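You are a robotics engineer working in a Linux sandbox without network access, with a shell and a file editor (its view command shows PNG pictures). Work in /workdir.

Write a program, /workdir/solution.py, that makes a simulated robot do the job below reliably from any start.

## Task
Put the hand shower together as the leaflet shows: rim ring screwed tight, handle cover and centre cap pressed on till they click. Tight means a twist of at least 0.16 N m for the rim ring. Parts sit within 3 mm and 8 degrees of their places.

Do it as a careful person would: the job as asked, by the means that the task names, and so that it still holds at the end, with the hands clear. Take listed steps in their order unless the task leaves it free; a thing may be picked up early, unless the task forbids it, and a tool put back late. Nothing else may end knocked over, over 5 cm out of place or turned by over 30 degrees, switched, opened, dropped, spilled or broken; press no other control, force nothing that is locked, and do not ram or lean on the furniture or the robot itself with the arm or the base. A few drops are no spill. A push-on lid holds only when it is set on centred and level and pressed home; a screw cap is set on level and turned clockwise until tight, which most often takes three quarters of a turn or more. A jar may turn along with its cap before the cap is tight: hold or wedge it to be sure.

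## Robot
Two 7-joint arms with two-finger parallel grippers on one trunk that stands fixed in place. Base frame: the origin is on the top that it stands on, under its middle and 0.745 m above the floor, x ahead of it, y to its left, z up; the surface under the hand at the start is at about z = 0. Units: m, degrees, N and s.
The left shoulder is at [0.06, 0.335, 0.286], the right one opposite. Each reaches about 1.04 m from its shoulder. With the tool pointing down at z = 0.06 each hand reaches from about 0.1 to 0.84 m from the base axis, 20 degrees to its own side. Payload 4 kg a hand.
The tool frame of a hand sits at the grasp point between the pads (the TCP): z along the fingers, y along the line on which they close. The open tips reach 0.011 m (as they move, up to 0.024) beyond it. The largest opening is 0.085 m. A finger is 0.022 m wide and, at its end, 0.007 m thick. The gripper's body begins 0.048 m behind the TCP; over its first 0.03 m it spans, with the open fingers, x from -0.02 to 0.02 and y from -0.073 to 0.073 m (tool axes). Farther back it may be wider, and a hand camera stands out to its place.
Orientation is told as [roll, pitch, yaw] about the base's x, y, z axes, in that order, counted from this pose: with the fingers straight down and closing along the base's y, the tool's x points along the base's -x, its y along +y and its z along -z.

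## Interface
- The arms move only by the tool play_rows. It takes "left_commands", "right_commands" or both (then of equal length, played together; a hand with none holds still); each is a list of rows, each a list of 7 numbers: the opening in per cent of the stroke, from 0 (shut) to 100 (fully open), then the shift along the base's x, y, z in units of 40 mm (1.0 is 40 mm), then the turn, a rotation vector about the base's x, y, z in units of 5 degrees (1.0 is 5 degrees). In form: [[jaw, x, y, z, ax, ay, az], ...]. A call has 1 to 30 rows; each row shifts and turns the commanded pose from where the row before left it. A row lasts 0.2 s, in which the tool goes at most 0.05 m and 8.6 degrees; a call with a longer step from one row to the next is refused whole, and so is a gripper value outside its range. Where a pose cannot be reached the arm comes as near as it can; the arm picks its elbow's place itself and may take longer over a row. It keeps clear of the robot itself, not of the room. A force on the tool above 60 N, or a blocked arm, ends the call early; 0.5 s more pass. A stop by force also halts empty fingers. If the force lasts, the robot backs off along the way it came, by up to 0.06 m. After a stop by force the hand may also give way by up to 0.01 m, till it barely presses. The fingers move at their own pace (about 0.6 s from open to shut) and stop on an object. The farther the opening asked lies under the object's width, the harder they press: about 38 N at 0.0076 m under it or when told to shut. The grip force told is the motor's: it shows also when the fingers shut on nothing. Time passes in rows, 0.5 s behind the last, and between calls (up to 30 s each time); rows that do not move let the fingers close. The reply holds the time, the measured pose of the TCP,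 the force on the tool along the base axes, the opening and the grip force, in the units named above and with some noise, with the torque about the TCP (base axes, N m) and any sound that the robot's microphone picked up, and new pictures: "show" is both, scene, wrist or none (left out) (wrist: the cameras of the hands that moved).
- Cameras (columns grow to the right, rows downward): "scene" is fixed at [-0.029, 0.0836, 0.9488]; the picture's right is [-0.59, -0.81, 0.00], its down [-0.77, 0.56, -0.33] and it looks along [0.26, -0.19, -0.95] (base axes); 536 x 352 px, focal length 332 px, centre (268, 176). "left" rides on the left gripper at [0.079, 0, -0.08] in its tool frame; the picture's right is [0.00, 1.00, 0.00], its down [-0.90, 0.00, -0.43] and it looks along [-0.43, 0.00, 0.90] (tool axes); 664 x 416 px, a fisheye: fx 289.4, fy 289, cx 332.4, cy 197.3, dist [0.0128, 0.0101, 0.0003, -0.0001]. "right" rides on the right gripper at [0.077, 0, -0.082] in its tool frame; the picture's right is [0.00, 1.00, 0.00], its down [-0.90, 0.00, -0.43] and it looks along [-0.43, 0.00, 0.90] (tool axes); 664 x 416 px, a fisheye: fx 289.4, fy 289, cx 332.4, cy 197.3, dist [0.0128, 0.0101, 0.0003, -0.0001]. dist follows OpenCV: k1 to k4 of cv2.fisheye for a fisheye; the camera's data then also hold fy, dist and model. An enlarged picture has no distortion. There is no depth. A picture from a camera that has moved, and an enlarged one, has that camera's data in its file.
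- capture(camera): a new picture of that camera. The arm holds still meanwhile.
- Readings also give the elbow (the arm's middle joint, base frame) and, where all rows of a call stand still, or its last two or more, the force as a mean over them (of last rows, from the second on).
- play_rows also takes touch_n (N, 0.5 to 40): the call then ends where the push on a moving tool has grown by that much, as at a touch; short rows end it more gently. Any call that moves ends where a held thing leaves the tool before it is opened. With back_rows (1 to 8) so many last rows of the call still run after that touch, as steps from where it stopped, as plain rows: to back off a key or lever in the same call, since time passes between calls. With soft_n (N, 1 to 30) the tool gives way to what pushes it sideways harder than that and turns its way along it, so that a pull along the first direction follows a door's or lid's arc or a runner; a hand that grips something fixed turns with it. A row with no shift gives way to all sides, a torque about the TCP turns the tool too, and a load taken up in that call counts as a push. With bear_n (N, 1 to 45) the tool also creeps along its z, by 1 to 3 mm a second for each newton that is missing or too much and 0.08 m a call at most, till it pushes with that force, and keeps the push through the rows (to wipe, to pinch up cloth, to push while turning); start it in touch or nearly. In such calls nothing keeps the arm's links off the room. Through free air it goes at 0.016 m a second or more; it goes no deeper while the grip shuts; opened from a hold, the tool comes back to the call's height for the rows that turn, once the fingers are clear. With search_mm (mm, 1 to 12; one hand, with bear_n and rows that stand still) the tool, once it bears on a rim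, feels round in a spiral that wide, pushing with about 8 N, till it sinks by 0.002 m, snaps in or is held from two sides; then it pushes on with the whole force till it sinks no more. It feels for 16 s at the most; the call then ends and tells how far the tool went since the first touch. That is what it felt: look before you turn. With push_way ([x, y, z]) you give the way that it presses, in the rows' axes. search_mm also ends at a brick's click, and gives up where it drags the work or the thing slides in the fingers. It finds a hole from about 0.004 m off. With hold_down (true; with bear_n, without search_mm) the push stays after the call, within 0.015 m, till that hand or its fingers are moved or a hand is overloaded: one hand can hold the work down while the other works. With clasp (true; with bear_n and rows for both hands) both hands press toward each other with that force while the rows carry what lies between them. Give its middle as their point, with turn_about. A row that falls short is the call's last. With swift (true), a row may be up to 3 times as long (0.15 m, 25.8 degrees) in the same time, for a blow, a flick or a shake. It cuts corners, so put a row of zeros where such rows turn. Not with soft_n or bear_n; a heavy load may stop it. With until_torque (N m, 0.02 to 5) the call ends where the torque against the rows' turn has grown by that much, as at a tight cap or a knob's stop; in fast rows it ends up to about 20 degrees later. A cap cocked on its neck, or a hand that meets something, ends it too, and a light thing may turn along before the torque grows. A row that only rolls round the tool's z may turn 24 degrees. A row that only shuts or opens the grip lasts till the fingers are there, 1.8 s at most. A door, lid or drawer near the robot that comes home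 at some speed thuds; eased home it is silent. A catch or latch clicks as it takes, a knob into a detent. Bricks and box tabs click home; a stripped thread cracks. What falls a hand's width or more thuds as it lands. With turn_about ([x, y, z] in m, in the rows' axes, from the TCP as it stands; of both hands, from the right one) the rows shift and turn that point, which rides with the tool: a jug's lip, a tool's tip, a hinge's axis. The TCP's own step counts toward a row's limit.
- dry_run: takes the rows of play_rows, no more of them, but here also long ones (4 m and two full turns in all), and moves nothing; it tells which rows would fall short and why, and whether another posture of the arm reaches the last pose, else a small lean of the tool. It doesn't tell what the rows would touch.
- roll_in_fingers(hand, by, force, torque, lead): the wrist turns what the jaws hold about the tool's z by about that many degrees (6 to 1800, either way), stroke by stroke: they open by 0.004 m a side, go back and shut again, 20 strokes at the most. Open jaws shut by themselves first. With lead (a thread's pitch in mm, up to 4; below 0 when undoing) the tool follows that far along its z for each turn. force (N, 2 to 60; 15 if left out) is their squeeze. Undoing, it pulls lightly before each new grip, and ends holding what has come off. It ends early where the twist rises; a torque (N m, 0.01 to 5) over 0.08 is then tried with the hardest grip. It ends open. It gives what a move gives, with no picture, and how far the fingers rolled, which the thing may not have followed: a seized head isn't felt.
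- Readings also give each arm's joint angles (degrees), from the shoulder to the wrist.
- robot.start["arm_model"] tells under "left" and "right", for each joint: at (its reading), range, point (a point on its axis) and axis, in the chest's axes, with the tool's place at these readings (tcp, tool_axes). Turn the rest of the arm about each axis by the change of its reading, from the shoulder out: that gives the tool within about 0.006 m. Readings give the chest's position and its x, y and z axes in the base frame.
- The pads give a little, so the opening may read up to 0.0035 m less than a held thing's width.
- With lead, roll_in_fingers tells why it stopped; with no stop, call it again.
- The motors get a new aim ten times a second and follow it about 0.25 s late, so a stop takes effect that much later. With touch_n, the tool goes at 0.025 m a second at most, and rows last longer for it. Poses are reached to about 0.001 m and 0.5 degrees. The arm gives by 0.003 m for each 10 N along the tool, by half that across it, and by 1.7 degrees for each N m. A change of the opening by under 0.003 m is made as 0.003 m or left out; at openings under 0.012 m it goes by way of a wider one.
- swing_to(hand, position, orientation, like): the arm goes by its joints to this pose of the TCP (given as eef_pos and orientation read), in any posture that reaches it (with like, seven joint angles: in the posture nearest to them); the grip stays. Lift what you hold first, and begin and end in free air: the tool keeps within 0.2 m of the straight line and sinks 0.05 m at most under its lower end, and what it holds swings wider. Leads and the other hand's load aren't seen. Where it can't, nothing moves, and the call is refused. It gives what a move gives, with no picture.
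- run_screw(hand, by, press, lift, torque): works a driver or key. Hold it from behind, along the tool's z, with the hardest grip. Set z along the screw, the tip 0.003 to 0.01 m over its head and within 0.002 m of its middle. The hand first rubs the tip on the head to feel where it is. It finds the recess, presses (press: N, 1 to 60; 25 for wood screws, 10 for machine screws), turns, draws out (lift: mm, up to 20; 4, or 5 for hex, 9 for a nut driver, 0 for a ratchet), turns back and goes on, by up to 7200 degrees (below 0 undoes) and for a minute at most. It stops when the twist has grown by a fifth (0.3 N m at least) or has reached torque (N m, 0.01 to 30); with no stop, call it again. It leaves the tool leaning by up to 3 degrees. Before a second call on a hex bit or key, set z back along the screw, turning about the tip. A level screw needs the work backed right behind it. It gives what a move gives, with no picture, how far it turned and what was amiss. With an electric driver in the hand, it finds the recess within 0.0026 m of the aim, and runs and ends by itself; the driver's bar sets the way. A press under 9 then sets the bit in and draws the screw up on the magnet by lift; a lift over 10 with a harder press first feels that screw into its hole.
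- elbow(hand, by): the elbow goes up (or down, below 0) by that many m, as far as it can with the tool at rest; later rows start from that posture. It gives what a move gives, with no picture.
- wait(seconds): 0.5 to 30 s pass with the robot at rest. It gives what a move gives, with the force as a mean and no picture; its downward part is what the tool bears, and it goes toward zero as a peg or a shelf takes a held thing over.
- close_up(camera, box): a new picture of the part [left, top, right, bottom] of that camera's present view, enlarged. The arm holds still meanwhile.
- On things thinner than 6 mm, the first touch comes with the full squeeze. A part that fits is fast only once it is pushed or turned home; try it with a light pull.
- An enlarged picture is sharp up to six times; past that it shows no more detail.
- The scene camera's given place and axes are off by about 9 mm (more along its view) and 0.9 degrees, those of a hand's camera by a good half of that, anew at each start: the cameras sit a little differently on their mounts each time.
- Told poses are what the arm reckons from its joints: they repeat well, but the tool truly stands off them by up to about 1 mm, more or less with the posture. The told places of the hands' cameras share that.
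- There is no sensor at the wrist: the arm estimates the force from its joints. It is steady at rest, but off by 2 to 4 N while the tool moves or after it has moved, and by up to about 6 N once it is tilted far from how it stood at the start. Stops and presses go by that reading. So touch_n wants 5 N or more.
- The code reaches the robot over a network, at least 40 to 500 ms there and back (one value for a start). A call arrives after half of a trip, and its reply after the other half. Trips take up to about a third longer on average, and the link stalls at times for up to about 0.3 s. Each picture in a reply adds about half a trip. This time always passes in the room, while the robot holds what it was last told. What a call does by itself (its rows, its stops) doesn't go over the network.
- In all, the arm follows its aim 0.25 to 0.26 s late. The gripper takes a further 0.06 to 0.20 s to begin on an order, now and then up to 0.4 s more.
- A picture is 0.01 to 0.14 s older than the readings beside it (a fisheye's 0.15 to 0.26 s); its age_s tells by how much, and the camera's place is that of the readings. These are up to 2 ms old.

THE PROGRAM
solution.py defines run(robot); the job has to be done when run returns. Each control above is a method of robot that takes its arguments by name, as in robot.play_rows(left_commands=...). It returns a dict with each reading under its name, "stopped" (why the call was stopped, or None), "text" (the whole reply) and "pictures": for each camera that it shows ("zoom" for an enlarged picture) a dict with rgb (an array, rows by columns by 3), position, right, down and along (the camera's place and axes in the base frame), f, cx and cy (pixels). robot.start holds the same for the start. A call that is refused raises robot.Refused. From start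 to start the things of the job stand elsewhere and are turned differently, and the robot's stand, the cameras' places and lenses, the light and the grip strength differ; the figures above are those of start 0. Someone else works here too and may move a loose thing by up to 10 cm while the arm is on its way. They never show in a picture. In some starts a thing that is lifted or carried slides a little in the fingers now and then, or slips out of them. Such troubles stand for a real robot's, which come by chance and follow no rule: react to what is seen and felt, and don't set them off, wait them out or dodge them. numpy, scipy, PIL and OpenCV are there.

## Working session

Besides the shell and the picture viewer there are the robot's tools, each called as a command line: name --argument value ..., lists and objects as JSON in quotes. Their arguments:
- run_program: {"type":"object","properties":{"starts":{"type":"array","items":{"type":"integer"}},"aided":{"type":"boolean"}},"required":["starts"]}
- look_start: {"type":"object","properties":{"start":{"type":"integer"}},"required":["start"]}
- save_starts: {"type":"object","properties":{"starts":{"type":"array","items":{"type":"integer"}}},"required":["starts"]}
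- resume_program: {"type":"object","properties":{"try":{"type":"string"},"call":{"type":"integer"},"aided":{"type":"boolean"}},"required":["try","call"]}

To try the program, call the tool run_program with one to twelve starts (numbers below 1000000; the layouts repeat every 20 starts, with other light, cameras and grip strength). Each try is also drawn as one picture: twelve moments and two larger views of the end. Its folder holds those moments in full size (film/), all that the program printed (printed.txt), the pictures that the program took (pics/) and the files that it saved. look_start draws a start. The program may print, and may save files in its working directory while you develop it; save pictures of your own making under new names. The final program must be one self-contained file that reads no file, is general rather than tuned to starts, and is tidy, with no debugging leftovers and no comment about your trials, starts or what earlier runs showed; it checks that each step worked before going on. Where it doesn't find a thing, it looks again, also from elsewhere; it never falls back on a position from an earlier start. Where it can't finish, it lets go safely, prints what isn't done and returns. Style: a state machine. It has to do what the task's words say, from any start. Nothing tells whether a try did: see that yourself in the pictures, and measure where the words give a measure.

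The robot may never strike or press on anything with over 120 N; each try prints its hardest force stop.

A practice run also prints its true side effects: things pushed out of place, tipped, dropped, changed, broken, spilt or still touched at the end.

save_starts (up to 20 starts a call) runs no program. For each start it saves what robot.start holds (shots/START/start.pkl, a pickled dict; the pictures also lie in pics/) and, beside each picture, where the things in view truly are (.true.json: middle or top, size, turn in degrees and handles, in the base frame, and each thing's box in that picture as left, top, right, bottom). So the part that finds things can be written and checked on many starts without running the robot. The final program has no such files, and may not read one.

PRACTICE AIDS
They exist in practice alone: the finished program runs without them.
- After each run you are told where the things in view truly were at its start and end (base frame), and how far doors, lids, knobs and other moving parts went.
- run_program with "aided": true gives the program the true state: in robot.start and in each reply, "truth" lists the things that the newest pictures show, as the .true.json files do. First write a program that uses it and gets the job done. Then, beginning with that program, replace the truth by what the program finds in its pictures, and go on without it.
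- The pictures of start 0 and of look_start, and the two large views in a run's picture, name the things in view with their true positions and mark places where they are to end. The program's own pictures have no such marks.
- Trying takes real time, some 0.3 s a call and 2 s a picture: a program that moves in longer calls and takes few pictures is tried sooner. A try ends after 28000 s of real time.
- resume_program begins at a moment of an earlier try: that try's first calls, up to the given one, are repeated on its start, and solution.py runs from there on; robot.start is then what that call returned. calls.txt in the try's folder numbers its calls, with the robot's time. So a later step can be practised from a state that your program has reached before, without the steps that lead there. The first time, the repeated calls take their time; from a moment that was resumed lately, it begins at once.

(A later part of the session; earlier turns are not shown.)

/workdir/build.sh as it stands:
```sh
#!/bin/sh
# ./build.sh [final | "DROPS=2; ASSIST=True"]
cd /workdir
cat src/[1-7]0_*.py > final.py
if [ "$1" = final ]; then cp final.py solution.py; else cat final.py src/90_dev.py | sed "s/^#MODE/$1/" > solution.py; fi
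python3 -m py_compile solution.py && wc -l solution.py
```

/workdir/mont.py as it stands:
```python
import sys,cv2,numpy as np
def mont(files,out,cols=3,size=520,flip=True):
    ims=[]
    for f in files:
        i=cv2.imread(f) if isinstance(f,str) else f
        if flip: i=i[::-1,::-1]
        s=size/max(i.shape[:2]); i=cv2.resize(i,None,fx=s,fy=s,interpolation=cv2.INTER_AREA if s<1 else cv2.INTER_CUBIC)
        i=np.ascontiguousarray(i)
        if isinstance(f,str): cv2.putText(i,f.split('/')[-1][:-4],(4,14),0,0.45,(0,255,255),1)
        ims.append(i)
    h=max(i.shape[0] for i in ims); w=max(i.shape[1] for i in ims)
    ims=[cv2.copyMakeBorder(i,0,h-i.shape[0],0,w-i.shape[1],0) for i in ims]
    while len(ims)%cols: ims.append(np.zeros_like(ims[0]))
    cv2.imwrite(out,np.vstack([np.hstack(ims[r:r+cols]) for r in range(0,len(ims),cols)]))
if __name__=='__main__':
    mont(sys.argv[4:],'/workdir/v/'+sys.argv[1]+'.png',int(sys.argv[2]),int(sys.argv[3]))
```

View /workdir/v/chk2.png

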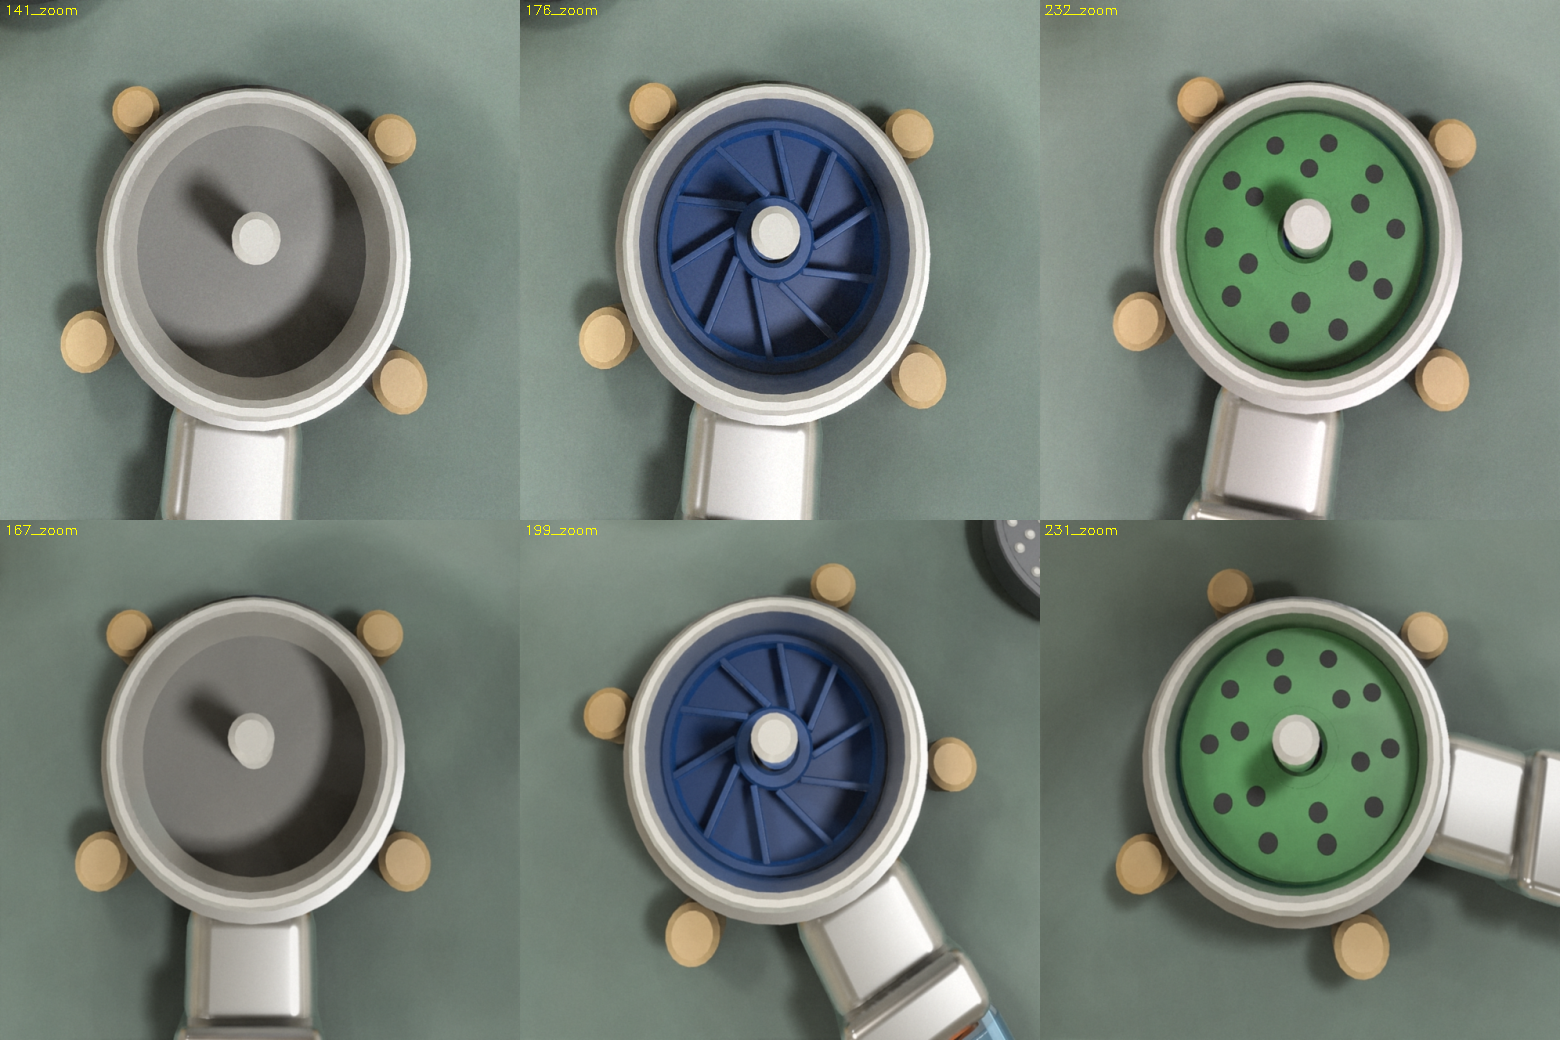

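```bash
cd /workdir && cat src/50_hand.py; grep -l "force" runs/04[3-9]*/log.txt runs/050*/log.txt 2>/dev/null | head -40; grep -hE "60 N|above 60|force on the tool" runs/04[3-9]*/log.txt runs/050*/log.txt | cut -c1-260 | head -20
```

```text
# ---------------------------------------------------------------- the hands

STROKE = 85.3 * MM
REACH = (0.243, 0.715)
ELBOW_ROOM = 0.172
WRIST = 0.334       # from the fingertips to the wrist
HIGH_Z = 0.36
TRAVEL_Z = 0.105
CLEAR_Z = 0.07
TOUCH = 6.0         # N
TIGHT = 0.4         # N m
PITCH = 2.0         # mm


def tip_length(gap):
    """How far the fingertips reach beyond the TCP at this opening."""
    return np.sqrt(0.0571 ** 2 - (gap / 2 - 0.0049) ** 2) - 0.0322


class Hand:
    """One arm with the tool pointing down, or leaning. Its `tool` frame has x toward the camera and z up."""

    def __init__(self, robot, side):
        self.robot, self.side = robot, side
        self.sign = 1.0 if side == 'left' else -1.0
        self.shoulder = np.array([0.06, 0.335 * self.sign])
        self.jaw, self.lean = 100.0, UPRIGHT
        self.snapped = False
        self.parked = False
        self.mount, self.tint = None, None
        self.read(robot.start)
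        self.resync()
        self.lens = Picture(robot.start['pictures'][side])
        self.eye = self.tool.local(self.lens.place)
        self.eye_axes = self.tool.turn.inv().as_matrix() @ self.lens.axes

    def read(self, reply):
        self.text = reply['text']
        self.place = np.array(reply[self.side + '_eef_pos'], float)
        told = Rotation.from_euler('xyz', reply[self.side + '_orientation'], degrees=True)
        self.turn = told * about_z(180.0)
        self.tool = Pose(self.place, self.turn)
        self.push = reply[self.side + '_contact_force'][2]
        self.gap = reply[self.side + '_finger_gap']
        self.snapped = self.snapped or bool(re.search(r'heard:.*(snap|click)', self.text))

    def resync(self):
        self.aim, self.aim_turn = self.place.copy(), self.turn

    def refresh(self):
        """Reads the arm anew, as it may have moved in a call that failed."""
        self.read(self.robot.wait(seconds=0.5))
        self.resync()

    def trim(self):
        """In free air, takes the measured height for the commanded one: stops at a touch let the two drift apart."""
        if abs(self.place[2] - self.aim[2]) > MM:
            self.aim[2] = self.place[2]

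    @property
    def heading(self):
        return self.tool.yaw

    @property
    def tips(self):
        return self.place[2] - tip_length(self.gap)

    def span(self, xy):
        return float(np.linalg.norm(xy[:2] - self.shoulder))

    def azimuth(self, xy):
        return bearing(xy[:2] - self.shoulder)

    def roll(self, xy, heading):
        """The wrist's turn from its middle, where the camera points away from the shoulder."""
        return wrap(heading - self.azimuth(xy))

    def within(self, xy, near=REACH[0], far=REACH[1]):
        """The nearest place that lies in this band around the shoulder."""
        return self.shoulder + np.clip(self.span(xy), near, far) * way(self.azimuth(xy))

    def aloof(self, xy):
        """The nearest place where the hand can turn without meeting the other arm."""
        other = self.shoulder * [1.0, -1.0]
        return other + max(np.linalg.norm(xy[:2] - other), ELBOW_ROOM) * way(bearing(xy[:2] - other))

    def play(self, poses, **options):
        """Runs through (place, turn) poses, one a row. Returns why it ended early, or None.

        From a pose that is out of reach it backs off a little the way it came.
        """
        trail = [(self.aim.copy(), self.aim_turn)] + poses
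        for first in range(0, len(poses), 30):
            start, rows = self.aim.copy(), []
            for place, turn in poses[first:first + 30]:
                spin = (turn * self.aim_turn.inv()).as_rotvec(degrees=True)
                rows.append([float(x) for x in (self.jaw, *((place - self.aim) / 0.04), *(spin / 5.0))])
                self.aim, self.aim_turn = np.array(place, float), turn
            reply = self.robot.play_rows(**{self.side + '_commands': rows}, **options)
            self.read(reply)
            line, short = self.aim - start, re.search(r'out of reach.*?row (\d+)', self.text)
            if "lies on the row's line" in self.text and np.linalg.norm(line) > 0:
                line /= np.linalg.norm(line)
                self.aim = start + line * ((self.place - start) @ line)
                return reply['stopped']
            if reply['stopped'] or short:
                self.resync()
                if not reply['stopped']:
                    self.play(trail[:first + int(short.group(1))][::-1][:min(3, len(poses) - 1)])
                return reply['stopped'] or 'out of reach'
        return None

    def move(self, xy=None, z=None, heading=None, gap=None, lean=None, step=0.035, rest=0, **options):
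        """A straight move that bends round the shoulders; the wrist turns the way that keeps it off its limit."""
        goal = at(self.aim if xy is None else xy, self.aim[2] if z is None else z)
        if gap is not None:
            self.jaw = float(np.clip(100.0 * gap / STROKE, 0.0, 100.0))
        if lean is not None:
            self.lean = lean
        angles = self.aim_turn.as_euler('ZYX', degrees=True)
        now, leaning = angles[0], angles[:0:-1]
        swing, tip = 0.0, self.lean - leaning
        if heading is not None:
            swing = (wrap(self.azimuth(goal) - self.azimuth(self.aim))
                     + self.roll(goal, heading) - self.roll(self.aim, now))
        nearest = min(self.span(self.aim), self.span(goal), REACH[0] + 0.02)
        route = [(*self.aim, 0.0)]
        for share in np.linspace(0.0, 1.0, 60):
            place = self.aim + (goal - self.aim) * share
            bent = self.within(place, nearest, np.inf)
            route.append((*(bent if heading is None else self.aloof(bent)), place[2], share))
        route = np.array(route + [(*goal, 1.0)])
        legs = np.diff(route, axis=0)
        rows = np.maximum(np.linalg.norm(legs[:, :3], axis=1) / step, legs[:, 3] * (abs(swing) + np.abs(tip).sum()) / 8.3)
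        marks = np.cumsum(np.append(0.0, rows + 1e-9))
        stops = interp1d(marks, route, axis=0)(np.linspace(0.0, marks[-1], 1 + int(max(1, np.ceil(marks[-1] - 1e-3))))[1:])
        poses = [(stop[:3], about_z(now + swing * stop[3], leaning + tip * stop[3])) for stop in stops]
        return self.play(poses + poses[-1:] * rest, **options)

    def arrive(self, xy, z):
        """A short move, repeated with the remaining miss added until the hand is over the place."""
        stop = self.move(xy, z, step=0.012, rest=1)
        for _ in range(4):
            miss = xy - self.place[:2]
            if stop or (np.linalg.norm(miss) < 0.25 * MM and abs(z - self.place[2]) <= MM):
                break
            self.trim()
            stop = self.move(self.aim[:2] + miss, z, rest=1)
        return stop

    def lower(self, z, step=1.5 * MM, force=TOUCH):
        """Goes down to this height, or till it touches. Returns whether it touched."""
        return bool(self.move(z=z, step=step, touch_n=force))

    def grip(self, gap):
        return self.move(gap=gap, rest=3)

    def screw(self, degrees):
        """Turns what lies between the fingers along the ring's thread. Returns how far they rolled."""
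        self.read(self.robot.roll_in_fingers(hand=self.side, by=degrees, force=25.0, torque=TIGHT * (1 + (degrees < 0)),
                                             lead=float(np.copysign(PITCH, degrees))))
        self.resync()
        self.jaw = min(100.0, 100.0 * self.gap / STROKE) * (degrees > 0)
        rolled = re.search(r'fingers rolled: (-?[\d.]+)', self.text)
        return abs(float(rolled.group(1))) if rolled else 0.0

    def swing(self, xy, heading):
        """Goes by the joints to a high pose, with the elbow up and in the arm's own plane."""
        span, rise, upper, fore = self.span(xy), HIGH_Z + 0.0235, 0.4208, 0.3143
        far = np.hypot(span, rise)
        elbow = np.degrees(np.arccos(np.clip((far ** 2 - upper ** 2 - fore ** 2) / (2 * upper * fore), -1, 1)))
        lean = np.degrees(np.arctan2(span, rise)
                          - np.arccos(np.clip((far ** 2 + upper ** 2 - fore ** 2) / (2 * upper * far), -1, 1)))
        like = (-self.sign * self.azimuth(xy), lean, 0.0, elbow, 0.0, 180.0 - lean - elbow,
                -self.sign * self.roll(xy, heading))
        self.read(self.robot.swing_to(hand=self.side, position=[float(x) for x in at(xy, HIGH_Z)],
                                      orientation=[0.0, 0.0, float(wrap(heading + 180.0))],
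                                      like=[float(q) for q in like]))
        self.aim, self.aim_turn, self.lean = at(xy, HIGH_Z), about_z(heading), UPRIGHT
        if np.linalg.norm(self.place - self.aim) > 4 * MM:
            self.resync()
        self.parked = False

    def park(self):
        if not self.parked:
            self.move(self.within(self.aim, far=0.6), HIGH_Z)
            outward = 50.0 * self.sign
            self.swing(self.shoulder + 0.32 * way(outward), outward)
            self.parked = True

    def view(self, centre=None, radius=None):
        """A picture of the whole view, or an enlarged one of a ball in the room."""
        if centre is None:
            return Picture(self.robot.capture(camera=self.side)['pictures'][self.side], self.mount, self.tint)
        lens = self.lens
        lens.told_place, lens.told_axes = self.tool.carry(self.eye), self.turn.as_matrix() @ self.eye_axes
        lens.correct(self.mount)
        middle = lens.project(centre)
        half = max(lens.f * np.arctan(radius / np.linalg.norm(centre - lens.place)), 40.0)
        size = np.array(lens.rgb.shape[1::-1])
        low = np.clip(middle - half, 0, size - 60)
        high = np.clip(middle + half, low + 60, size)
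        reply = self.robot.close_up(camera=self.side, box=[int(x) for x in (*low, *high)])
        return Picture(reply['pictures']['zoom'], self.mount, self.tint)
runs/043_start100/log.txt
runs/043_start101/log.txt
runs/043_start102/log.txt
runs/043_start103/log.txt
runs/043_start107/log.txt
runs/043_start108/log.txt
runs/043_start112/log.txt
runs/043_start113/log.txt
runs/043_start116/log.txt
runs/043_start117/log.txt
runs/044_start100/log.txt
runs/044_start101/log.txt
runs/044_start107/log.txt
runs/044_start112/log.txt
runs/044_start113/log.txt
runs/044_start116/log.txt
runs/047_start147/log.txt
runs/048_start147/log.txt
runs/049_start149/log.txt
runs/049_start157/log.txt
runs/049_start160/log.txt
runs/049_start162/log.txt
runs/049_start163/log.txt
runs/049_start164/log.txt
runs/049_start169/log.txt
runs/049_start183/log.txt
runs/050_start161/log.txt
runs/050_start165/log.txt
runs/050_start166/log.txt
runs/050_start167/log.txt
runs/050_start168/log.txt
runs/050_start170/log.txt
runs/050_start171/log.txt
runs/050_start172/log.txt
runs/050_start173/log.txt
runs/050_start174/log.txt
runs/050_start175/log.txt
runs/050_start176/log.txt
[32 78s]     play_rows {'touch_n': 6.0} -> stopped in row 12 (left hand): the force on the tool changed by as much as was asked; the commanded pose now lies on the row's line, as far along as the tool got
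[46 103s]     play_rows {'touch_n': 6.0} -> stopped in row 12 (left hand): the force on the tool changed by as much as was asked; the commanded pose now lies on the row's line, as far along as the tool got
[60 128s]     play_rows {'touch_n': 6.0} -> stopped in row 12 (left hand): the force on the tool changed by as much as was asked; the commanded pose now lies on the row's line, as far along as the tool got
[77 156s]     play_rows {'touch_n': 6.0} -> stopped in row 12 (left hand): the force on the tool changed by as much as was asked; the commanded pose now lies on the row's line, as far along as the tool got
[108 204s]     play_rows {'touch_n': 6.0} -> stopped in row 12 (left hand): the force on the tool changed by as much as was asked; the commanded pose now lies on the row's line, as far along as the tool got
[114 216s]     play_rows {'touch_n': 6.0} -> stopped in row 12 (left hand): the force on the tool changed by as much as was asked; the commanded pose now lies on the row's line, as far along as the tool got
[43 118s]     play_rows {'touch_n': 6.0} -> stopped in row 12 (right hand): the force on the tool changed by as much as was asked; the commanded pose now lies on the row's line, as far along as the tool got
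[60 150s]     play_rows {'touch_n': 6.0} -> stopped in row 12 (right hand): the force on the tool changed by as much as was asked; the commanded pose now lies on the row's line, as far along as the tool got
[77 184s]     play_rows {'touch_n': 6.0} -> stopped in row 12 (right hand): the force on the tool changed by as much as was asked; the commanded pose now lies on the row's line, as far along as the tool got
[111 247s]     play_rows {'touch_n': 6.0} -> stopped in row 11 (right hand): the force on the tool changed by as much as was asked; the commanded pose now lies on the row's line, as far along as the tool got
[159 339s]     play_rows {'touch_n': 6.0} -> stopped in row 12 (right hand): the force on the tool changed by as much as was asked; the commanded pose now lies on the row's line, as far along as the tool got
[165 353s]     play_rows {'touch_n': 6.0} -> stopped in row 12 (right hand): the force on the tool changed by as much as was asked; the commanded pose now lies on the row's line, as far along as the tool got
[182 387s]     play_rows {'touch_n': 6.0} -> stopped in row 11 (right hand): the force on the tool changed by as much as was asked; the commanded pose now lies on the row's line, as far along as the tool got
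[199 421s]     play_rows {'touch_n': 6.0} -> stopped in row 12 (right hand): the force on the tool changed by as much as was asked; the commanded pose now lies on the row's line, as far along as the tool got
[226 471s]     play_rows {'touch_n': 6.0} -> stopped in row 11 (right hand): the force on the tool changed by as much as was asked; the commanded pose now lies on the row's line, as far along as the tool got
[266 578s]     play_rows {'touch_n': 6.0} -> stopped in row 12 (right hand): the force on the tool changed by as much as was asked; the commanded pose now lies on the row's line, as far along as the tool got
[334 698s]     play_rows {'touch_n': 6.0} -> stopped in row 12 (right hand): the force on the tool changed by as much as was asked; the commanded pose now lies on the row's line, as far along as the tool got
[398 841s]     play_rows {'touch_n': 6.0} -> stopped in row 13 (right hand): the force on the tool changed by as much as was asked; the commanded pose now lies on the row's line, as far along as the tool got
[433 934s]     play_rows {'touch_n': 6.0} -> stopped in row 12 (right hand): the force on the tool changed by as much as was asked; the commanded pose now lies on the row's line, as far along as the tool got
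[92 187s]     play_rows {'touch_n': 6.0} -> stopped in row 12 (left hand): the force on the tool changed by as much as was asked; the commanded pose now lies on the row's line, as far along as the tool got
```

```bash
cd /workdir && cp solution.py keep_final_051.py && cat > solution.py <<'EOF'
def run(robot):
    print(robot.start['text'])
    print('stopped:', robot.start.get('stopped'))
EOF
```

```text
(no output)
```

resume_program --try "051_start180" --call 103

```text
start 180: the program ran to its end; ended at 220 s after 0 calls; force stops 1, the hardest at 60 N; side effects: none; picture: runs/052_start180/film.png
truly, at the start (base frame, m): bead cartridge middle [0.158, -0.166, 0.02], turned 94.0 degrees; swirl wheel middle [0.133, 0.158, 0.015], turned -165.0 degrees; spreader plate middle [0.313, -0.067, 0.016], turned -22.0 degrees; nozzle plate middle [0.146, 0.093, 0.018], turned 9.0 degrees; rim seal middle [0.215, 0.165, 0.022], turned -90.0 degrees; handle cover middle [0.26, -0.25, 0.019], turned 142.0 degrees; rim ring middle [0.151, 0.008, 0.019], turned -88.0 degrees; centre cap middle [0.174, -0.232, 0.018], turned 179.0 degrees; hand shower leaflet middle [0.506, -0.041, 0.133], turned -90.0 degrees; blue pyjama top middle [0.464, -0.46, 0.039], its own corners (two of the hem, then the upper outer ends) [[0.32, -0.581, 0.002], [0.608, -0.58, 0.002], [0.534, -0.481, 0.047], [0.396, -0.476, 0.047]], the middle of its top edge [0.465, -0.56, 0.047], 43% lying open; folded pyjama top middle [0.464, -0.472, 0.01], turned -91.0 degrees; hand shower board middle [0.26, -0.06, 0.015], turned -90.0 degrees; shower body middle [0.24, -0.092, 0.033], turned -90.0 degrees
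truly, at the end (base frame, m): bead cartridge middle [0.239, -0.121, 0.025], turned 90.0 degrees; swirl wheel middle [0.127, 0.159, 0.013], turned -166.0 degrees; spreader plate middle [0.313, -0.067, 0.016], turned -22.0 degrees; nozzle plate middle [0.146, 0.093, 0.018], turned 9.0 degrees; rim seal middle [0.215, 0.165, 0.022], turned -90.0 degrees; handle cover middle [0.24, -0.121, 0.03], turned 90.0 degrees; rim ring middle [0.151, 0.008, 0.019], turned -88.0 degrees; centre cap middle [0.174, -0.232, 0.018], turned 180.0 degrees; hand shower board middle [0.26, -0.06, 0.015], turned -90.0 degrees; shower body middle [0.24, -0.092, 0.033], turned -90.0 degrees; hand shower leaflet middle [0.506, -0.041, 0.133], turned -90.0 degrees
clock: 220.2
left_eef_pos: [0.2659, 0.5796, 0.3604]
left_orientation: [0.2, 0.0, -130.1]
left_contact_force: [1.2, 0.4, -0.6]
left_mean force: [1.19, 0.31, -0.58]
left_wrist_torque: [-0.02, 0.38, 0.2]
left_finger_gap: 0.0
left_finger_force: 33.6
left_joint angles: [-44.7, 1.4, 6.4, 95.3, -0.4, 83.3, 1.3]
left_elbow: [0.0642, 0.3411, 0.7061]
right_eef_pos: [0.1424, 0.1596, 0.0444]
right_orientation: [-0.3, 0.0, 179.7]
right_contact_force: [-0.5, -0.2, -0.5]
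right_mean force: [-0.5, -0.17, -0.49]
right_wrist_torque: [0.14, -0.07, 0.03]
right_finger_gap: 0.053
right_finger_force: 0.0
right_joint angles: [83.9, 43.3, 5.8, 95.9, -6.2, 40.8, -75.3]
right_elbow: [0.096, -0.0431, 0.591]
right joints allow a turn about the tool's z of: [120.0, -310.0]
chest position: [0.0001, 0.0, 0.2859]
chest axes: [[1.0, 0.0, 0.0], [0.0, 1.0, 0.0], [0.0, 0.0, 1.0]]
stops so far: 1, the hardest at 60 N
stopped: None
```

resume_program --try "051_start180" --call 101

```text
start 180: the program ran to its end; ended at 217 s after 0 calls; force stops 0; side effects: none; picture: runs/053_start180/film.png
truly, at the start (base frame, m): bead cartridge middle [0.158, -0.166, 0.02], turned 94.0 degrees; swirl wheel middle [0.133, 0.158, 0.015], turned -165.0 degrees; spreader plate middle [0.313, -0.067, 0.016], turned -22.0 degrees; nozzle plate middle [0.146, 0.093, 0.018], turned 9.0 degrees; rim seal middle [0.215, 0.165, 0.022], turned -90.0 degrees; handle cover middle [0.26, -0.25, 0.019], turned 142.0 degrees; rim ring middle [0.151, 0.008, 0.019], turned -88.0 degrees; centre cap middle [0.174, -0.232, 0.018], turned 179.0 degrees; hand shower leaflet middle [0.506, -0.041, 0.133], turned -90.0 degrees; blue pyjama top middle [0.464, -0.46, 0.039], its own corners (two of the hem, then the upper outer ends) [[0.32, -0.581, 0.002], [0.608, -0.58, 0.002], [0.534, -0.481, 0.047], [0.396, -0.476, 0.047]], the middle of its top edge [0.465, -0.56, 0.047], 43% lying open; folded pyjama top middle [0.464, -0.472, 0.01], turned -91.0 degrees; hand shower board middle [0.26, -0.06, 0.015], turned -90.0 degrees; shower body middle [0.24, -0.092, 0.033], turned -90.0 degrees
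truly, at the end (base frame, m): bead cartridge middle [0.239, -0.121, 0.024], turned 90.0 degrees; swirl wheel middle [0.133, 0.158, 0.015], turned -165.0 degrees; spreader plate middle [0.313, -0.067, 0.016], turned -22.0 degrees; nozzle plate middle [0.146, 0.093, 0.018], turned 9.0 degrees; rim seal middle [0.215, 0.165, 0.022], turned -90.0 degrees; handle cover middle [0.24, -0.121, 0.03], turned 90.0 degrees; rim ring middle [0.151, 0.008, 0.019], turned -88.0 degrees; centre cap middle [0.174, -0.232, 0.018], turned 180.0 degrees; hand shower board middle [0.26, -0.06, 0.015], turned -90.0 degrees; shower body middle [0.24, -0.092, 0.033], turned -90.0 degrees; hand shower leaflet middle [0.506, -0.041, 0.133], turned -90.0 degrees
clock: 217.3
left_eef_pos: [0.2659, 0.5796, 0.3604]
left_orientation: [0.2, 0.0, -130.1]
left_contact_force: [1.2, 0.3, -0.6]
left_wrist_torque: [-0.01, 0.37, 0.2]
left_finger_gap: 0.0
left_finger_force: 33.3
left_joint angles: [-44.7, 1.4, 6.4, 95.3, -0.4, 83.3, 1.3]
left_elbow: [0.0641, 0.341, 0.706]
right_eef_pos: [0.1429, 0.158, 0.0403]
right_orientation: [0.0, -0.1, 179.7]
right_contact_force: [-1.4, -1.0, 1.0]
right_wrist_torque: [0.23, -0.14, 0.24]
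right_finger_gap: 0.053
right_finger_force: 0.1
right_joint angles: [83.8, 43.8, 5.8, 96.0, -6.3, 40.6, -75.2]
right_elbow: [0.0969, -0.0409, 0.589]
right joints allow a turn about the tool's z of: [120.0, -310.0]
chest position: [0.0001, 0.0, 0.2859]
chest axes: [[1.0, 0.0, 0.0], [0.0, 1.0, 0.0], [0.0, 0.0, 1.0]]
stopped: None
```

```bash
cd /workdir && sed -n '/    def approach/,/    def free_spots/p' src/70_job.py; cat src/60_plan.py
```

```text
    def approach(self):
        """Goes over the part with the hand that suits it, and looks at it closely."""
        kind = self.kind
        if kind not in self.lying:
            return State.CHECK if self.placed else State.SURVEY
        guess = self.lying[kind]
        if kind is SEAL and self.on_seat(guess) and self.troubles > self.checked:
            del self.lying[kind]
            return State.CHECK
        grasp = self.choose_grasp(guess)
        self.use(grasp.hand)
        self.blocked.append(grasp)
        self.look_from(guess.centre, TRAVEL_Z, grasp.heading, gap=STROKE)
        self.blocked.pop()
        pose = self.inspect(guess)
        if pose is None:
            self.refuted.append(self.lying.pop(kind).centre[:2])
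            self.looks += len(self.refuted) > 1
            raise Trouble('it is not where it was seen')
        in_place = np.linalg.norm((pose.centre - self.seat.centre)[:2]) < 4 * MM and pose.tilt < 15
        if in_place and not self.rejected and kind is not RING:
            del self.lying[kind]
            return State.CHECK
        self.lying[kind] = pose
        self.grasp = self.choose_grasp(pose)
        if self.grasp.hand is not grasp.hand or np.linalg.norm((pose.centre - guess.centre)[:2]) > 15 * MM:
            return State.APPROACH
        return State.PICK

    def pick(self):
        hand, kind, grasp, pose = self.hand, self.kind, self.grasp, self.lying[self.kind]
        pinch, place = kind is SEAL, grasp.place
        opened = tip_length(grasp.opening) - tip_length(grasp.width)
        force = TOUCH + 2 * min(len(self.blocked), 3)
        self.blocked.append(grasp)
        if grasp.lean != UPRIGHT:
            self.go(heading=grasp.heading, gap=grasp.opening)
        self.go(place[:2], hand.aim[2], grasp.heading, gap=grasp.opening, lean=grasp.lean)
        hand.arrive(place[:2], place[2] + opened + max(16 * MM, 32 * MM - grasp.tips))
        if hand.lower(place[2] - 3 * MM * pinch, 2 * MM, force) and hand.place[2] > place[2]:
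            if hand.place[2] - place[2] - opened > max(0.0, BOARD_TOP * (pose.slant > 10) - grasp.tips) + 3 * MM:
                raise Trouble('the fingers met something on their way down')
            hand.move(z=hand.aim[2] - opened)
        hand.grip(0.0)
        if abs(hand.gap - grasp.width) > min((7 if pose.slant > 10 else 4) * MM, grasp.width / 2):
            hand.grip(grasp.opening)
            raise Trouble('the fingers did not close on it')
        self.blocked.pop()
        if LEVEL < pose.slant < 75:
            self.taken += stones(pose, (0, 0), (0, 0), kind.size[0] / 2, 20)
        plain = pose.tilt <= LEVEL and hand.lean == UPRIGHT and grasp.width < 70 * MM
        middle = hand.tool.local(pose.centre)
        if plain or not pinch:
            middle[1] = np.sign(middle[1]) * SEAL_WALL_RADIUS * pinch
        self.held, self.held_gap = Pose(middle, Rotation.identity() if plain else hand.turn.inv() * pose.turn), hand.gap
        del self.lying[kind]
        if kind is RING and self.on_seat(pose) and pose.centre[2] < RING.entered * MM and pose.tilt < 10:
            if not self.rejected:
                return State.TIGHTEN
            hand.screw(-1080.0)
        self.refuted, self.handled, self.placed, self.screwed, self.rejected = [], True, False, False, False
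        for other in self.hands:
            other.snapped = False
        self.go(z=hand.aim[2] + 27 * MM, step=0.01, rest=1)
        self.rise()
        return State.ALIGN if plain and np.isfinite(self.seat_strain(hand)) else State.SET_ASIDE

    def free_spots(self, obstacles):


# ---------------------------------------------------------------- choosing grasps

LEVEL = 4.0     # a part that slopes more than this is laid flat before it is put in
STEEP = 50.0    # and one that slopes more than this is turned upright on the way
FORWARD = 25.0  # how far the hand can lean toward its camera


def stones(pose, start, end, radius, top):
    """Upright round obstacles as rows of (x, y, radius, top), along a line (mm) in the pose's frame."""
    count = 1 + int(np.hypot(*np.subtract(end, start)) / max(radius / 2, 4))
    return [(*pose.xy(*place), radius * MM, top * MM) for place in np.linspace(start, end, count)]


def fixtures(board, ringed, stand):
    """The body with its pegs, the seal's stand, the cradle, the board's edge, the leaflet and the robot's columns."""
    body = Pose.flat(board.xy(*CUP_ON_BOARD), 0.0, board.yaw)
    posts = [(body, (0, 0), 30.3, 50 if ringed else 36), (body, (0, 0), 27.2, 46), (body, (0, 0), 4.5, 55)]
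    posts += [(board, STAND_ON_BOARD, 28.7, 22)] * stand
    posts += [(body, (u, side * v), 4.5, 29) for u, v in ((-21.5, 28), (21.5, 28), (143, 19)) for side in (-1, 1)]
    posts += [(board, (u, v), 3, 20) for u in (181, 248.6) for v in (54.5, 75.5)]
    posts += [(Pose.flat((0.0, 0.0), 0.0), place, 55, 1000) for place in ((0, 0), (60, 335), (60, -335))]
    found = [stone for pose, place, radius, top in posts for stone in stones(pose, place, place, radius, top)]
    found += stones(body, (30, 0), (140, 0), 14, 37)
    for side in (-1, 1):
        found += stones(board, (-280, 115 * side), (280, 115 * side), 10, 12)
        found += stones(board, (280 * side, -115), (280 * side, 115), 10, 12)
    for top in np.geomspace(13, 280, 13):
        u, v = min(180 + top / 2, 215), 175 + top / 3
        found += stones(board, (-u, v), (u, v), 25, top)
    return found


def half_height(kind, turn):
    """How far a part that is turned like this reaches above and below its middle."""
    x, y, z = np.abs(turn.as_matrix()[2]) * kind.size * MM / 2
    return z + (x + y if kind.long else np.hypot(x, y))


def footprint(kind, pose):
    length, width, _ = kind.size
    half = (length - width) / 2
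    return stones(pose, (-half, 0), (half, 0), width / 2 + 2 * kind.long, (pose.centre[2] + half_height(kind, pose.turn)) / MM)


def room_at(points, obstacles):
    """The least level distance from any of the points to an obstacle that rises above it."""
    distances = cdist(points[:, :2], obstacles[:, :2]) - obstacles[:, 2]
    return distances[points[:, 2:] < obstacles[:, 3]].min(initial=np.inf)


@lru_cache(maxsize=None)
def hand_points(inner, outer):
    """Points under the fingers, the gripper's body, its camera and the wrist, counted from the fingertips."""
    tiers = [(-11, 11, inner, outer + 7, 0), (-12, 12, inner, outer + 15, 7), (-15, 15, inner, outer + 33, 27),
             (-20, 20, inner, outer + 33, 38), (-20, 20, 0, 73, 66), (0, 105, 0, 40, 73), (-40, 40, 0, 50, 100)]
    tiers += [(-50, 50, 0, 50, height) for height in range(150, 400, 60)]
    points = []
    for back, front, near, far, height in tiers:
        xs, ys = (np.linspace(a, b, 2 + int((b - a) / (6 + height / 5))) for a, b in ((back, front), (near, far)))
        points += [(x, side * y, height) for x, y, side in product(xs, ys, (-1, 1))]
    return np.array(points) * MM


@dataclass
class Grasp:
    """Where the fingertips go, and how the hand stands."""
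    xy: np.ndarray
    heading: float
    tips: float
    width: float
    cost: float = 0.0
    lean: tuple = UPRIGHT
    beside: bool = False    # the fingers have to pass the board's edge; they may not come to rest on it
    hand: Hand = None

    @property
    def opening(self):
        return self.width + (6.5 if self.lean[0] else 11.5 if self.width < 10 * MM else 9) * MM

    @property
    def frame(self):
        return Pose(at(self.xy, self.tips), about_z(self.heading, self.lean))

    @property
    def place(self):
        """Where the TCP goes."""
        return self.frame.carry(np.array([0.0, 0.0, tip_length(self.width)]))

    def crowding(self, obstacles):
        points = hand_points(round(self.width / 2 / MM + 1.5), round(self.opening / 2 / MM))
        return crowding(room_at(self.frame.carry(points), obstacles))

    def strain(self, hand):
        wrist = self.frame.carry(np.array([0.0, 0.0, WRIST]))
        if self.lean == UPRIGHT or hand.span(self.place) < REACH[0]:
            return strain(hand, self.place, self.heading)
        return strain(hand, wrist, self.heading, 0.64) + (hand.roll(wrist, self.heading) / 45) ** 2


def wall_grasps(pose, on_stand):
    """The ways to pinch the seal's wall: high up if it slopes, and leaning where the stand's spigot fills it."""
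    found, top = [], pose.centre[2] + SEAL_WALL_RADIUS * np.sin(np.radians(pose.tilt))
    for angle, side in product(range(0, 360, 15), (-1, 1)):
        wall = pose.carry(at(SEAL_WALL_RADIUS * way(angle), 0.0))
        along = pose.turn.apply(at(way(angle - 90 * side), 0.0))
        grasp = Grasp(wall[:2], bearing(along), max(wall[2] - SEAL.depth * MM, STAND_TOP * on_stand), SEAL_WALL)
        if pose.tilt > LEVEL:
            grasp.cost = (top - wall[2]) / MM / (0.3 if on_stand else 3.0) + (along[2] / 0.3) ** 2
        elif on_stand:
            grasp.xy = wall[:2] - 0.9 * MM * way(bearing(wall - pose.centre))
            grasp.tips, grasp.lean = STAND_TOP - 2 * MM, (-35.0 * side, 0.0)
        found.append(grasp)
    return found


def long_grasps(kind, pose):
    """The ways to take a long part across its length: near its middle, or near its front end to turn it over."""
    axis = pose.turn.apply([MM, 0.0, 0.0])
    across = np.abs(pose.turn.inv().apply(at(way(pose.yaw + 90), 0.0))) @ kind.size * MM
    width = kind.size[1] * MM if kind is CARTRIDGE else across
    best = 28 * (pose.tilt > 135)
    return [Grasp(pose.centre[:2] + side * shift * axis[:2], pose.yaw + 90 - 90 * side,
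                  pose.centre[2] + side * shift * axis[2] + (higher - kind.depth) * MM, width, ((shift - best) / 10) ** 2 + higher)
            for side, shift, higher in product((1, -1), range(-28, 29, 7), (0, 2.5 if kind is CARTRIDGE else 5.8))]


def end_grasps(pose):
    """The ways to take the cartridge by its flat ends, for where it has rolled up against something."""
    return [Grasp(pose.centre[:2] + shift * MM * way(pose.yaw + 90), pose.yaw + turn, pose.centre[2] + higher * MM,
                  CARTRIDGE.size[0] * MM, 22 + (higher + abs(shift)) / 2)
            for turn, shift, higher in product((90, -90), (-4, 0, 4), (-4, 4))]


def round_grasps(kind, pose):
    """The ways to take a round part across a diameter that is about level.

    A steep one is also taken higher up, and one that slopes gently lower down, where it may hang off the board.
    """
    radius, thickness, tilt, slant = kind.size[0] * MM / 2, kind.size[2] * MM, np.radians(pose.tilt), pose.slant
    downhill = bearing(pose.up) if slant > LEVEL else 0.0
    uphill = at(-np.cos(tilt) * way(downhill), np.sin(tilt))
    holds = [(0.0, False)]
    if slant > 30:
        holds += [(radius / 4, False), (radius / 2, False)]
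    elif slant > 10:
        holds = [(-3 * MM, False), (-3 * MM, True), (-7 * MM, True)]
    found = []
    for skew, (shift, beside) in product(range(0, 360, 10), holds):
        slope = np.arcsin(np.sin(tilt) * abs(np.sin(np.radians(skew))))
        if slope < np.radians(22):
            place, share = pose.centre + shift * uphill, max(shift / radius, 0.0)
            low = place[2] - radius * np.sin(slope)
            width = 2 * radius * np.cos(slope) * np.sqrt(1 - (0.6 * share) ** 2) + thickness * np.sin(slope) / 2
            above = low + thickness / 2 * abs(np.cos(tilt)) - BOARD_TOP
            cost = (np.degrees(slope) / 5) ** 2 + (16 if slant > STEEP else 30) * share
            cost += -shift / (5 * MM) if beside else (slant > 10) * max(5 - above / MM, 0.0) ** 2
            tips = low - max(kind.depth, 3.0 * (slant > 10)) * MM
            found.append(Grasp(place[:2], downhill + skew, tips, width, cost, beside=beside))
    if thickness > 10 * MM and slant <= 30:
        found += [replace(grasp, tips=grasp.tips + 5.8 * MM, cost=grasp.cost + 6) for grasp in found if not grasp.beside]
    return found


def overhang(up):
    """How far a part's top has tipped toward the hand's camera, from -120 to 240."""
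    return (bearing((up[2], up[0])) + 120.0) % 360.0 - 120.0


def turning(kind, pose, grasp):
    """The grasp as it suits a steep part: with room for the hand to tip back, and leaning forward if it has far to go."""
    up = about_z(grasp.heading).inv().apply(pose.up)
    if abs(up[1]) > 0.7:
        return grasp
    if overhang(up) < 110:
        return replace(grasp, cost=grasp.cost + 40 * (overhang(up) < 0))
    back = 5 * MM * (kind.size[2] < 10)
    return replace(grasp, xy=grasp.xy - back * way(grasp.heading), tips=grasp.tips + 2.6 * MM, lean=(0.0, FORWARD),
                   cost=grasp.cost + 40 * (overhang(up) > 186))


def grasps(kind, pose, on_stand):
    if kind is SEAL:
        return wall_grasps(pose, on_stand)
    found = (long_grasps if kind.long else round_grasps)(kind, pose)
    if kind is CARTRIDGE:
        return found + end_grasps(pose) * (pose.tilt <= LEVEL)
    return [turning(kind, pose, grasp) for grasp in found] if pose.tilt > STEEP else found


def dip(lean, gap):
    """How far the fingertips have to stay above the board for the rest of the hand to be clear of it."""
    points = hand_points(0, round(gap / 2 / MM))
    return (0.08 * points[:, 2] - about_z(0.0, lean).apply(points)[:, 2]).max() + MM


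def righting(kind, held, gap):
    """The hand's lean at which a part that it holds like this settles upright.

    Where the board leaves no room for that, a thick disc is stood on its edge, to be turned on from there.
    """
    if abs(held.up[1]) > max(abs(held.up[0]), 0.7):
        return float(np.copysign(45.0, held.up[1])), 0.0
    slope = overhang(held.up)
    for pitch in np.arange(np.clip(np.copysign(25.0, slope) - slope, -85.0, FORWARD), FORWARD + 1):
        turn = about_z(0.0, (0.0, pitch))
        below = half_height(kind, turn * held.turn) - turn.apply(held.centre + [0.0, 0.0, tip_length(gap)])[2]
        if pitch > -45 or dip((0.0, pitch), gap) - below < 12 * MM:
            return 0.0, float(90.0 - slope if kind in (NOZZLE, RING) and 66 < slope + pitch < 90 else pitch)


def strain(hand, xy, heading, easy=0.68):
    """How awkward a pose is for the arm; infinite where it is out of reach."""
    span, roll = hand.span(xy), abs(hand.roll(xy, heading))
    if not REACH[0] <= span <= REACH[1] or roll > 160:
        return np.inf
    cramped = max(0.27 - span, span - easy, np.linalg.norm(hand.aloof(xy) - xy[:2]))
    return (cramped / 0.015) ** 2 + (roll / 90) ** 2 + (max(roll - 120, 0.0) / 10) ** 2


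def crowding(room):
    return (max(7 * MM - room, 0.0) / (2 * MM)) ** 2 + (30.0 if room < 0 else 0.0)
```

resume_program --try "051_start180" --call 102

```text
start 180: the program ran to its end; ended at 219 s after 0 calls; force stops 1, the hardest at 60 N; side effects: shower wheel is still touched; picture: runs/054_start180/film.png
truly, at the start (base frame, m): bead cartridge middle [0.158, -0.166, 0.02], turned 94.0 degrees; swirl wheel middle [0.133, 0.158, 0.015], turned -165.0 degrees; spreader plate middle [0.313, -0.067, 0.016], turned -22.0 degrees; nozzle plate middle [0.146, 0.093, 0.018], turned 9.0 degrees; rim seal middle [0.215, 0.165, 0.022], turned -90.0 degrees; handle cover middle [0.26, -0.25, 0.019], turned 142.0 degrees; rim ring middle [0.151, 0.008, 0.019], turned -88.0 degrees; centre cap middle [0.174, -0.232, 0.018], turned 179.0 degrees; hand shower leaflet middle [0.506, -0.041, 0.133], turned -90.0 degrees; blue pyjama top middle [0.464, -0.46, 0.039], its own corners (two of the hem, then the upper outer ends) [[0.32, -0.581, 0.002], [0.608, -0.58, 0.002], [0.534, -0.481, 0.047], [0.396, -0.476, 0.047]], the middle of its top edge [0.465, -0.56, 0.047], 43% lying open; folded pyjama top middle [0.464, -0.472, 0.01], turned -91.0 degrees; hand shower board middle [0.26, -0.06, 0.015], turned -90.0 degrees; shower body middle [0.24, -0.092, 0.033], turned -90.0 degrees
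truly, at the end (base frame, m): swirl wheel middle [0.127, 0.16, 0.016], turned -165.0 degrees; spreader plate middle [0.313, -0.067, 0.016], turned -22.0 degrees; nozzle plate middle [0.146, 0.093, 0.018], turned 9.0 degrees; rim seal middle [0.215, 0.165, 0.022], turned -90.0 degrees; handle cover middle [0.24, -0.121, 0.03], turned 90.0 degrees; rim ring middle [0.151, 0.008, 0.019], turned -88.0 degrees; hand shower board middle [0.26, -0.06, 0.015], turned -90.0 degrees; shower body middle [0.24, -0.092, 0.033], turned -90.0 degrees; hand shower leaflet middle [0.506, -0.041, 0.133], turned -90.0 degrees
clock: 218.6
left_eef_pos: [0.2659, 0.5796, 0.3604]
left_orientation: [0.2, 0.0, -130.1]
left_contact_force: [1.2, 0.3, -0.6]
left_mean force: [1.2, 0.3, -0.63]
left_wrist_torque: [-0.01, 0.37, 0.2]
left_finger_gap: 0.0
left_finger_force: 33.6
left_joint angles: [-44.7, 1.4, 6.4, 95.3, -0.4, 83.3, 1.3]
left_elbow: [0.0642, 0.3411, 0.7061]
right_eef_pos: [0.1425, 0.1595, 0.044]
right_orientation: [-0.2, 0.0, 179.7]
right_contact_force: [-1.0, -0.3, -0.2]
right_mean force: [-1.52, -1.29, 4.26]
right_wrist_torque: [0.16, -0.1, 0.03]
right_finger_gap: 0.0
right_finger_force: 30.8
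right_joint angles: [83.9, 43.4, 5.8, 95.8, -6.2, 40.8, -75.3]
right_elbow: [0.096, -0.0421, 0.591]
right joints allow a turn about the tool's z of: [120.0, -310.0]
chest position: [0.0001, 0.0, 0.2859]
chest axes: [[1.0, 0.0, 0.0], [0.0, 1.0, 0.0], [0.0, 0.0, 1.0]]
stops so far: 1, the hardest at 60 N
stopped in row 1 (right hand): the force on the tool passed its limit at 60 N (the readings are from after the stop); the commanded pose is now the measured one
stopped: stopped in row 1 (right hand): the force on the tool passed its limit at 60 N (the readings are from after the stop); the commanded pose is now the measured one
```

```bash
cd /workdir && python3 mont.py chk3 3 520 runs/051_start180/pics/118_zoom.png runs/051_start180/pics/120_zoom.png runs/051_start180/pics/134_zoom.png runs/051_start180/pics/136_zoom.png runs/051_start180/pics/157_zoom.png; ls runs/053_start180 runs/053_start180/film; for r in runs/*_start100 runs/*_start120 runs/*_start140 runs/*_start160; do [ -f $r/log.txt ] && echo == $r && grep -E "wheel" $r/log.txt | grep -E "approach|pick|inspect|set_aside" | cut -c1-220 | head -8; done 2>/dev/null | tail -60
```

```text
runs/053_start180:
calls.txt
film
film.png
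printed.txt
solution.py

runs/053_start180/film:
00_0s.png
01_24s.png
02_48s.png
03_63s.png
04_74s.png
05_94s.png
06_105s.png
07_125s.png
08_139s.png
09_159s.png
10_195s.png
11_217s.png
== runs/043_start100
== runs/044_start100
== runs/049_start160
[106 215s] approach swirl wheel -> PICK | r [177.2, 113.0, 116.0] hd 60 gap 85.1 grasp right hd 0 tips 17.7 cost 16.1 TRUE [133.0, 158.0, 15.0] tilt 32 yaw -165.0
[115 245s] pick swirl wheel -> !! the fingers did not close on it | r [143.3, 160.4, 44.1] hd 0 gap 53.1  TRUE [126.0, 159.0, 12.0] tilt 23 yaw -159.0
[122 255s] approach swirl wheel -> PICK | r [132.7, 156.6, 115.1] hd 29 gap 85.1 grasp right hd 360 tips 6.0 cost 5.3 TRUE [126.0, 159.0, 12.0] tilt 23 yaw -159.0
[132 285s] pick swirl wheel -> SET_ASIDE | r [119.4, 159.8, 104.8] hd -0 gap 46.0 held [6.3, 0.0, -15.5] tilt 22.7 yaw 2.9 TRUE [126.0, 159.0, 90.0] tilt 23 yaw -159.0
[138 298s] set_aside swirl wheel -> APPROACH | r [214.0, 50.1, 105.6] hd 75 gap 56.8  TRUE [216.0, 60.0, 16.0] tilt 0 yaw -84.0
[140 299s] approach swirl wheel -> PICK | r [216.2, 58.1, 105.4] hd 70 gap 85.1 grasp right hd 70 tips 14.8 cost 0.0 TRUE [216.0, 60.0, 16.0] tilt 0 yaw -84.0
[147 312s] pick swirl wheel -> ALIGN | r [216.2, 59.9, 105.2] hd 70 gap 45.5 held [0.4, 0.0, -21.2] tilt 0.0 yaw 0.0 TRUE [217.0, 59.0, 84.0] tilt 0 yaw -84.0
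```

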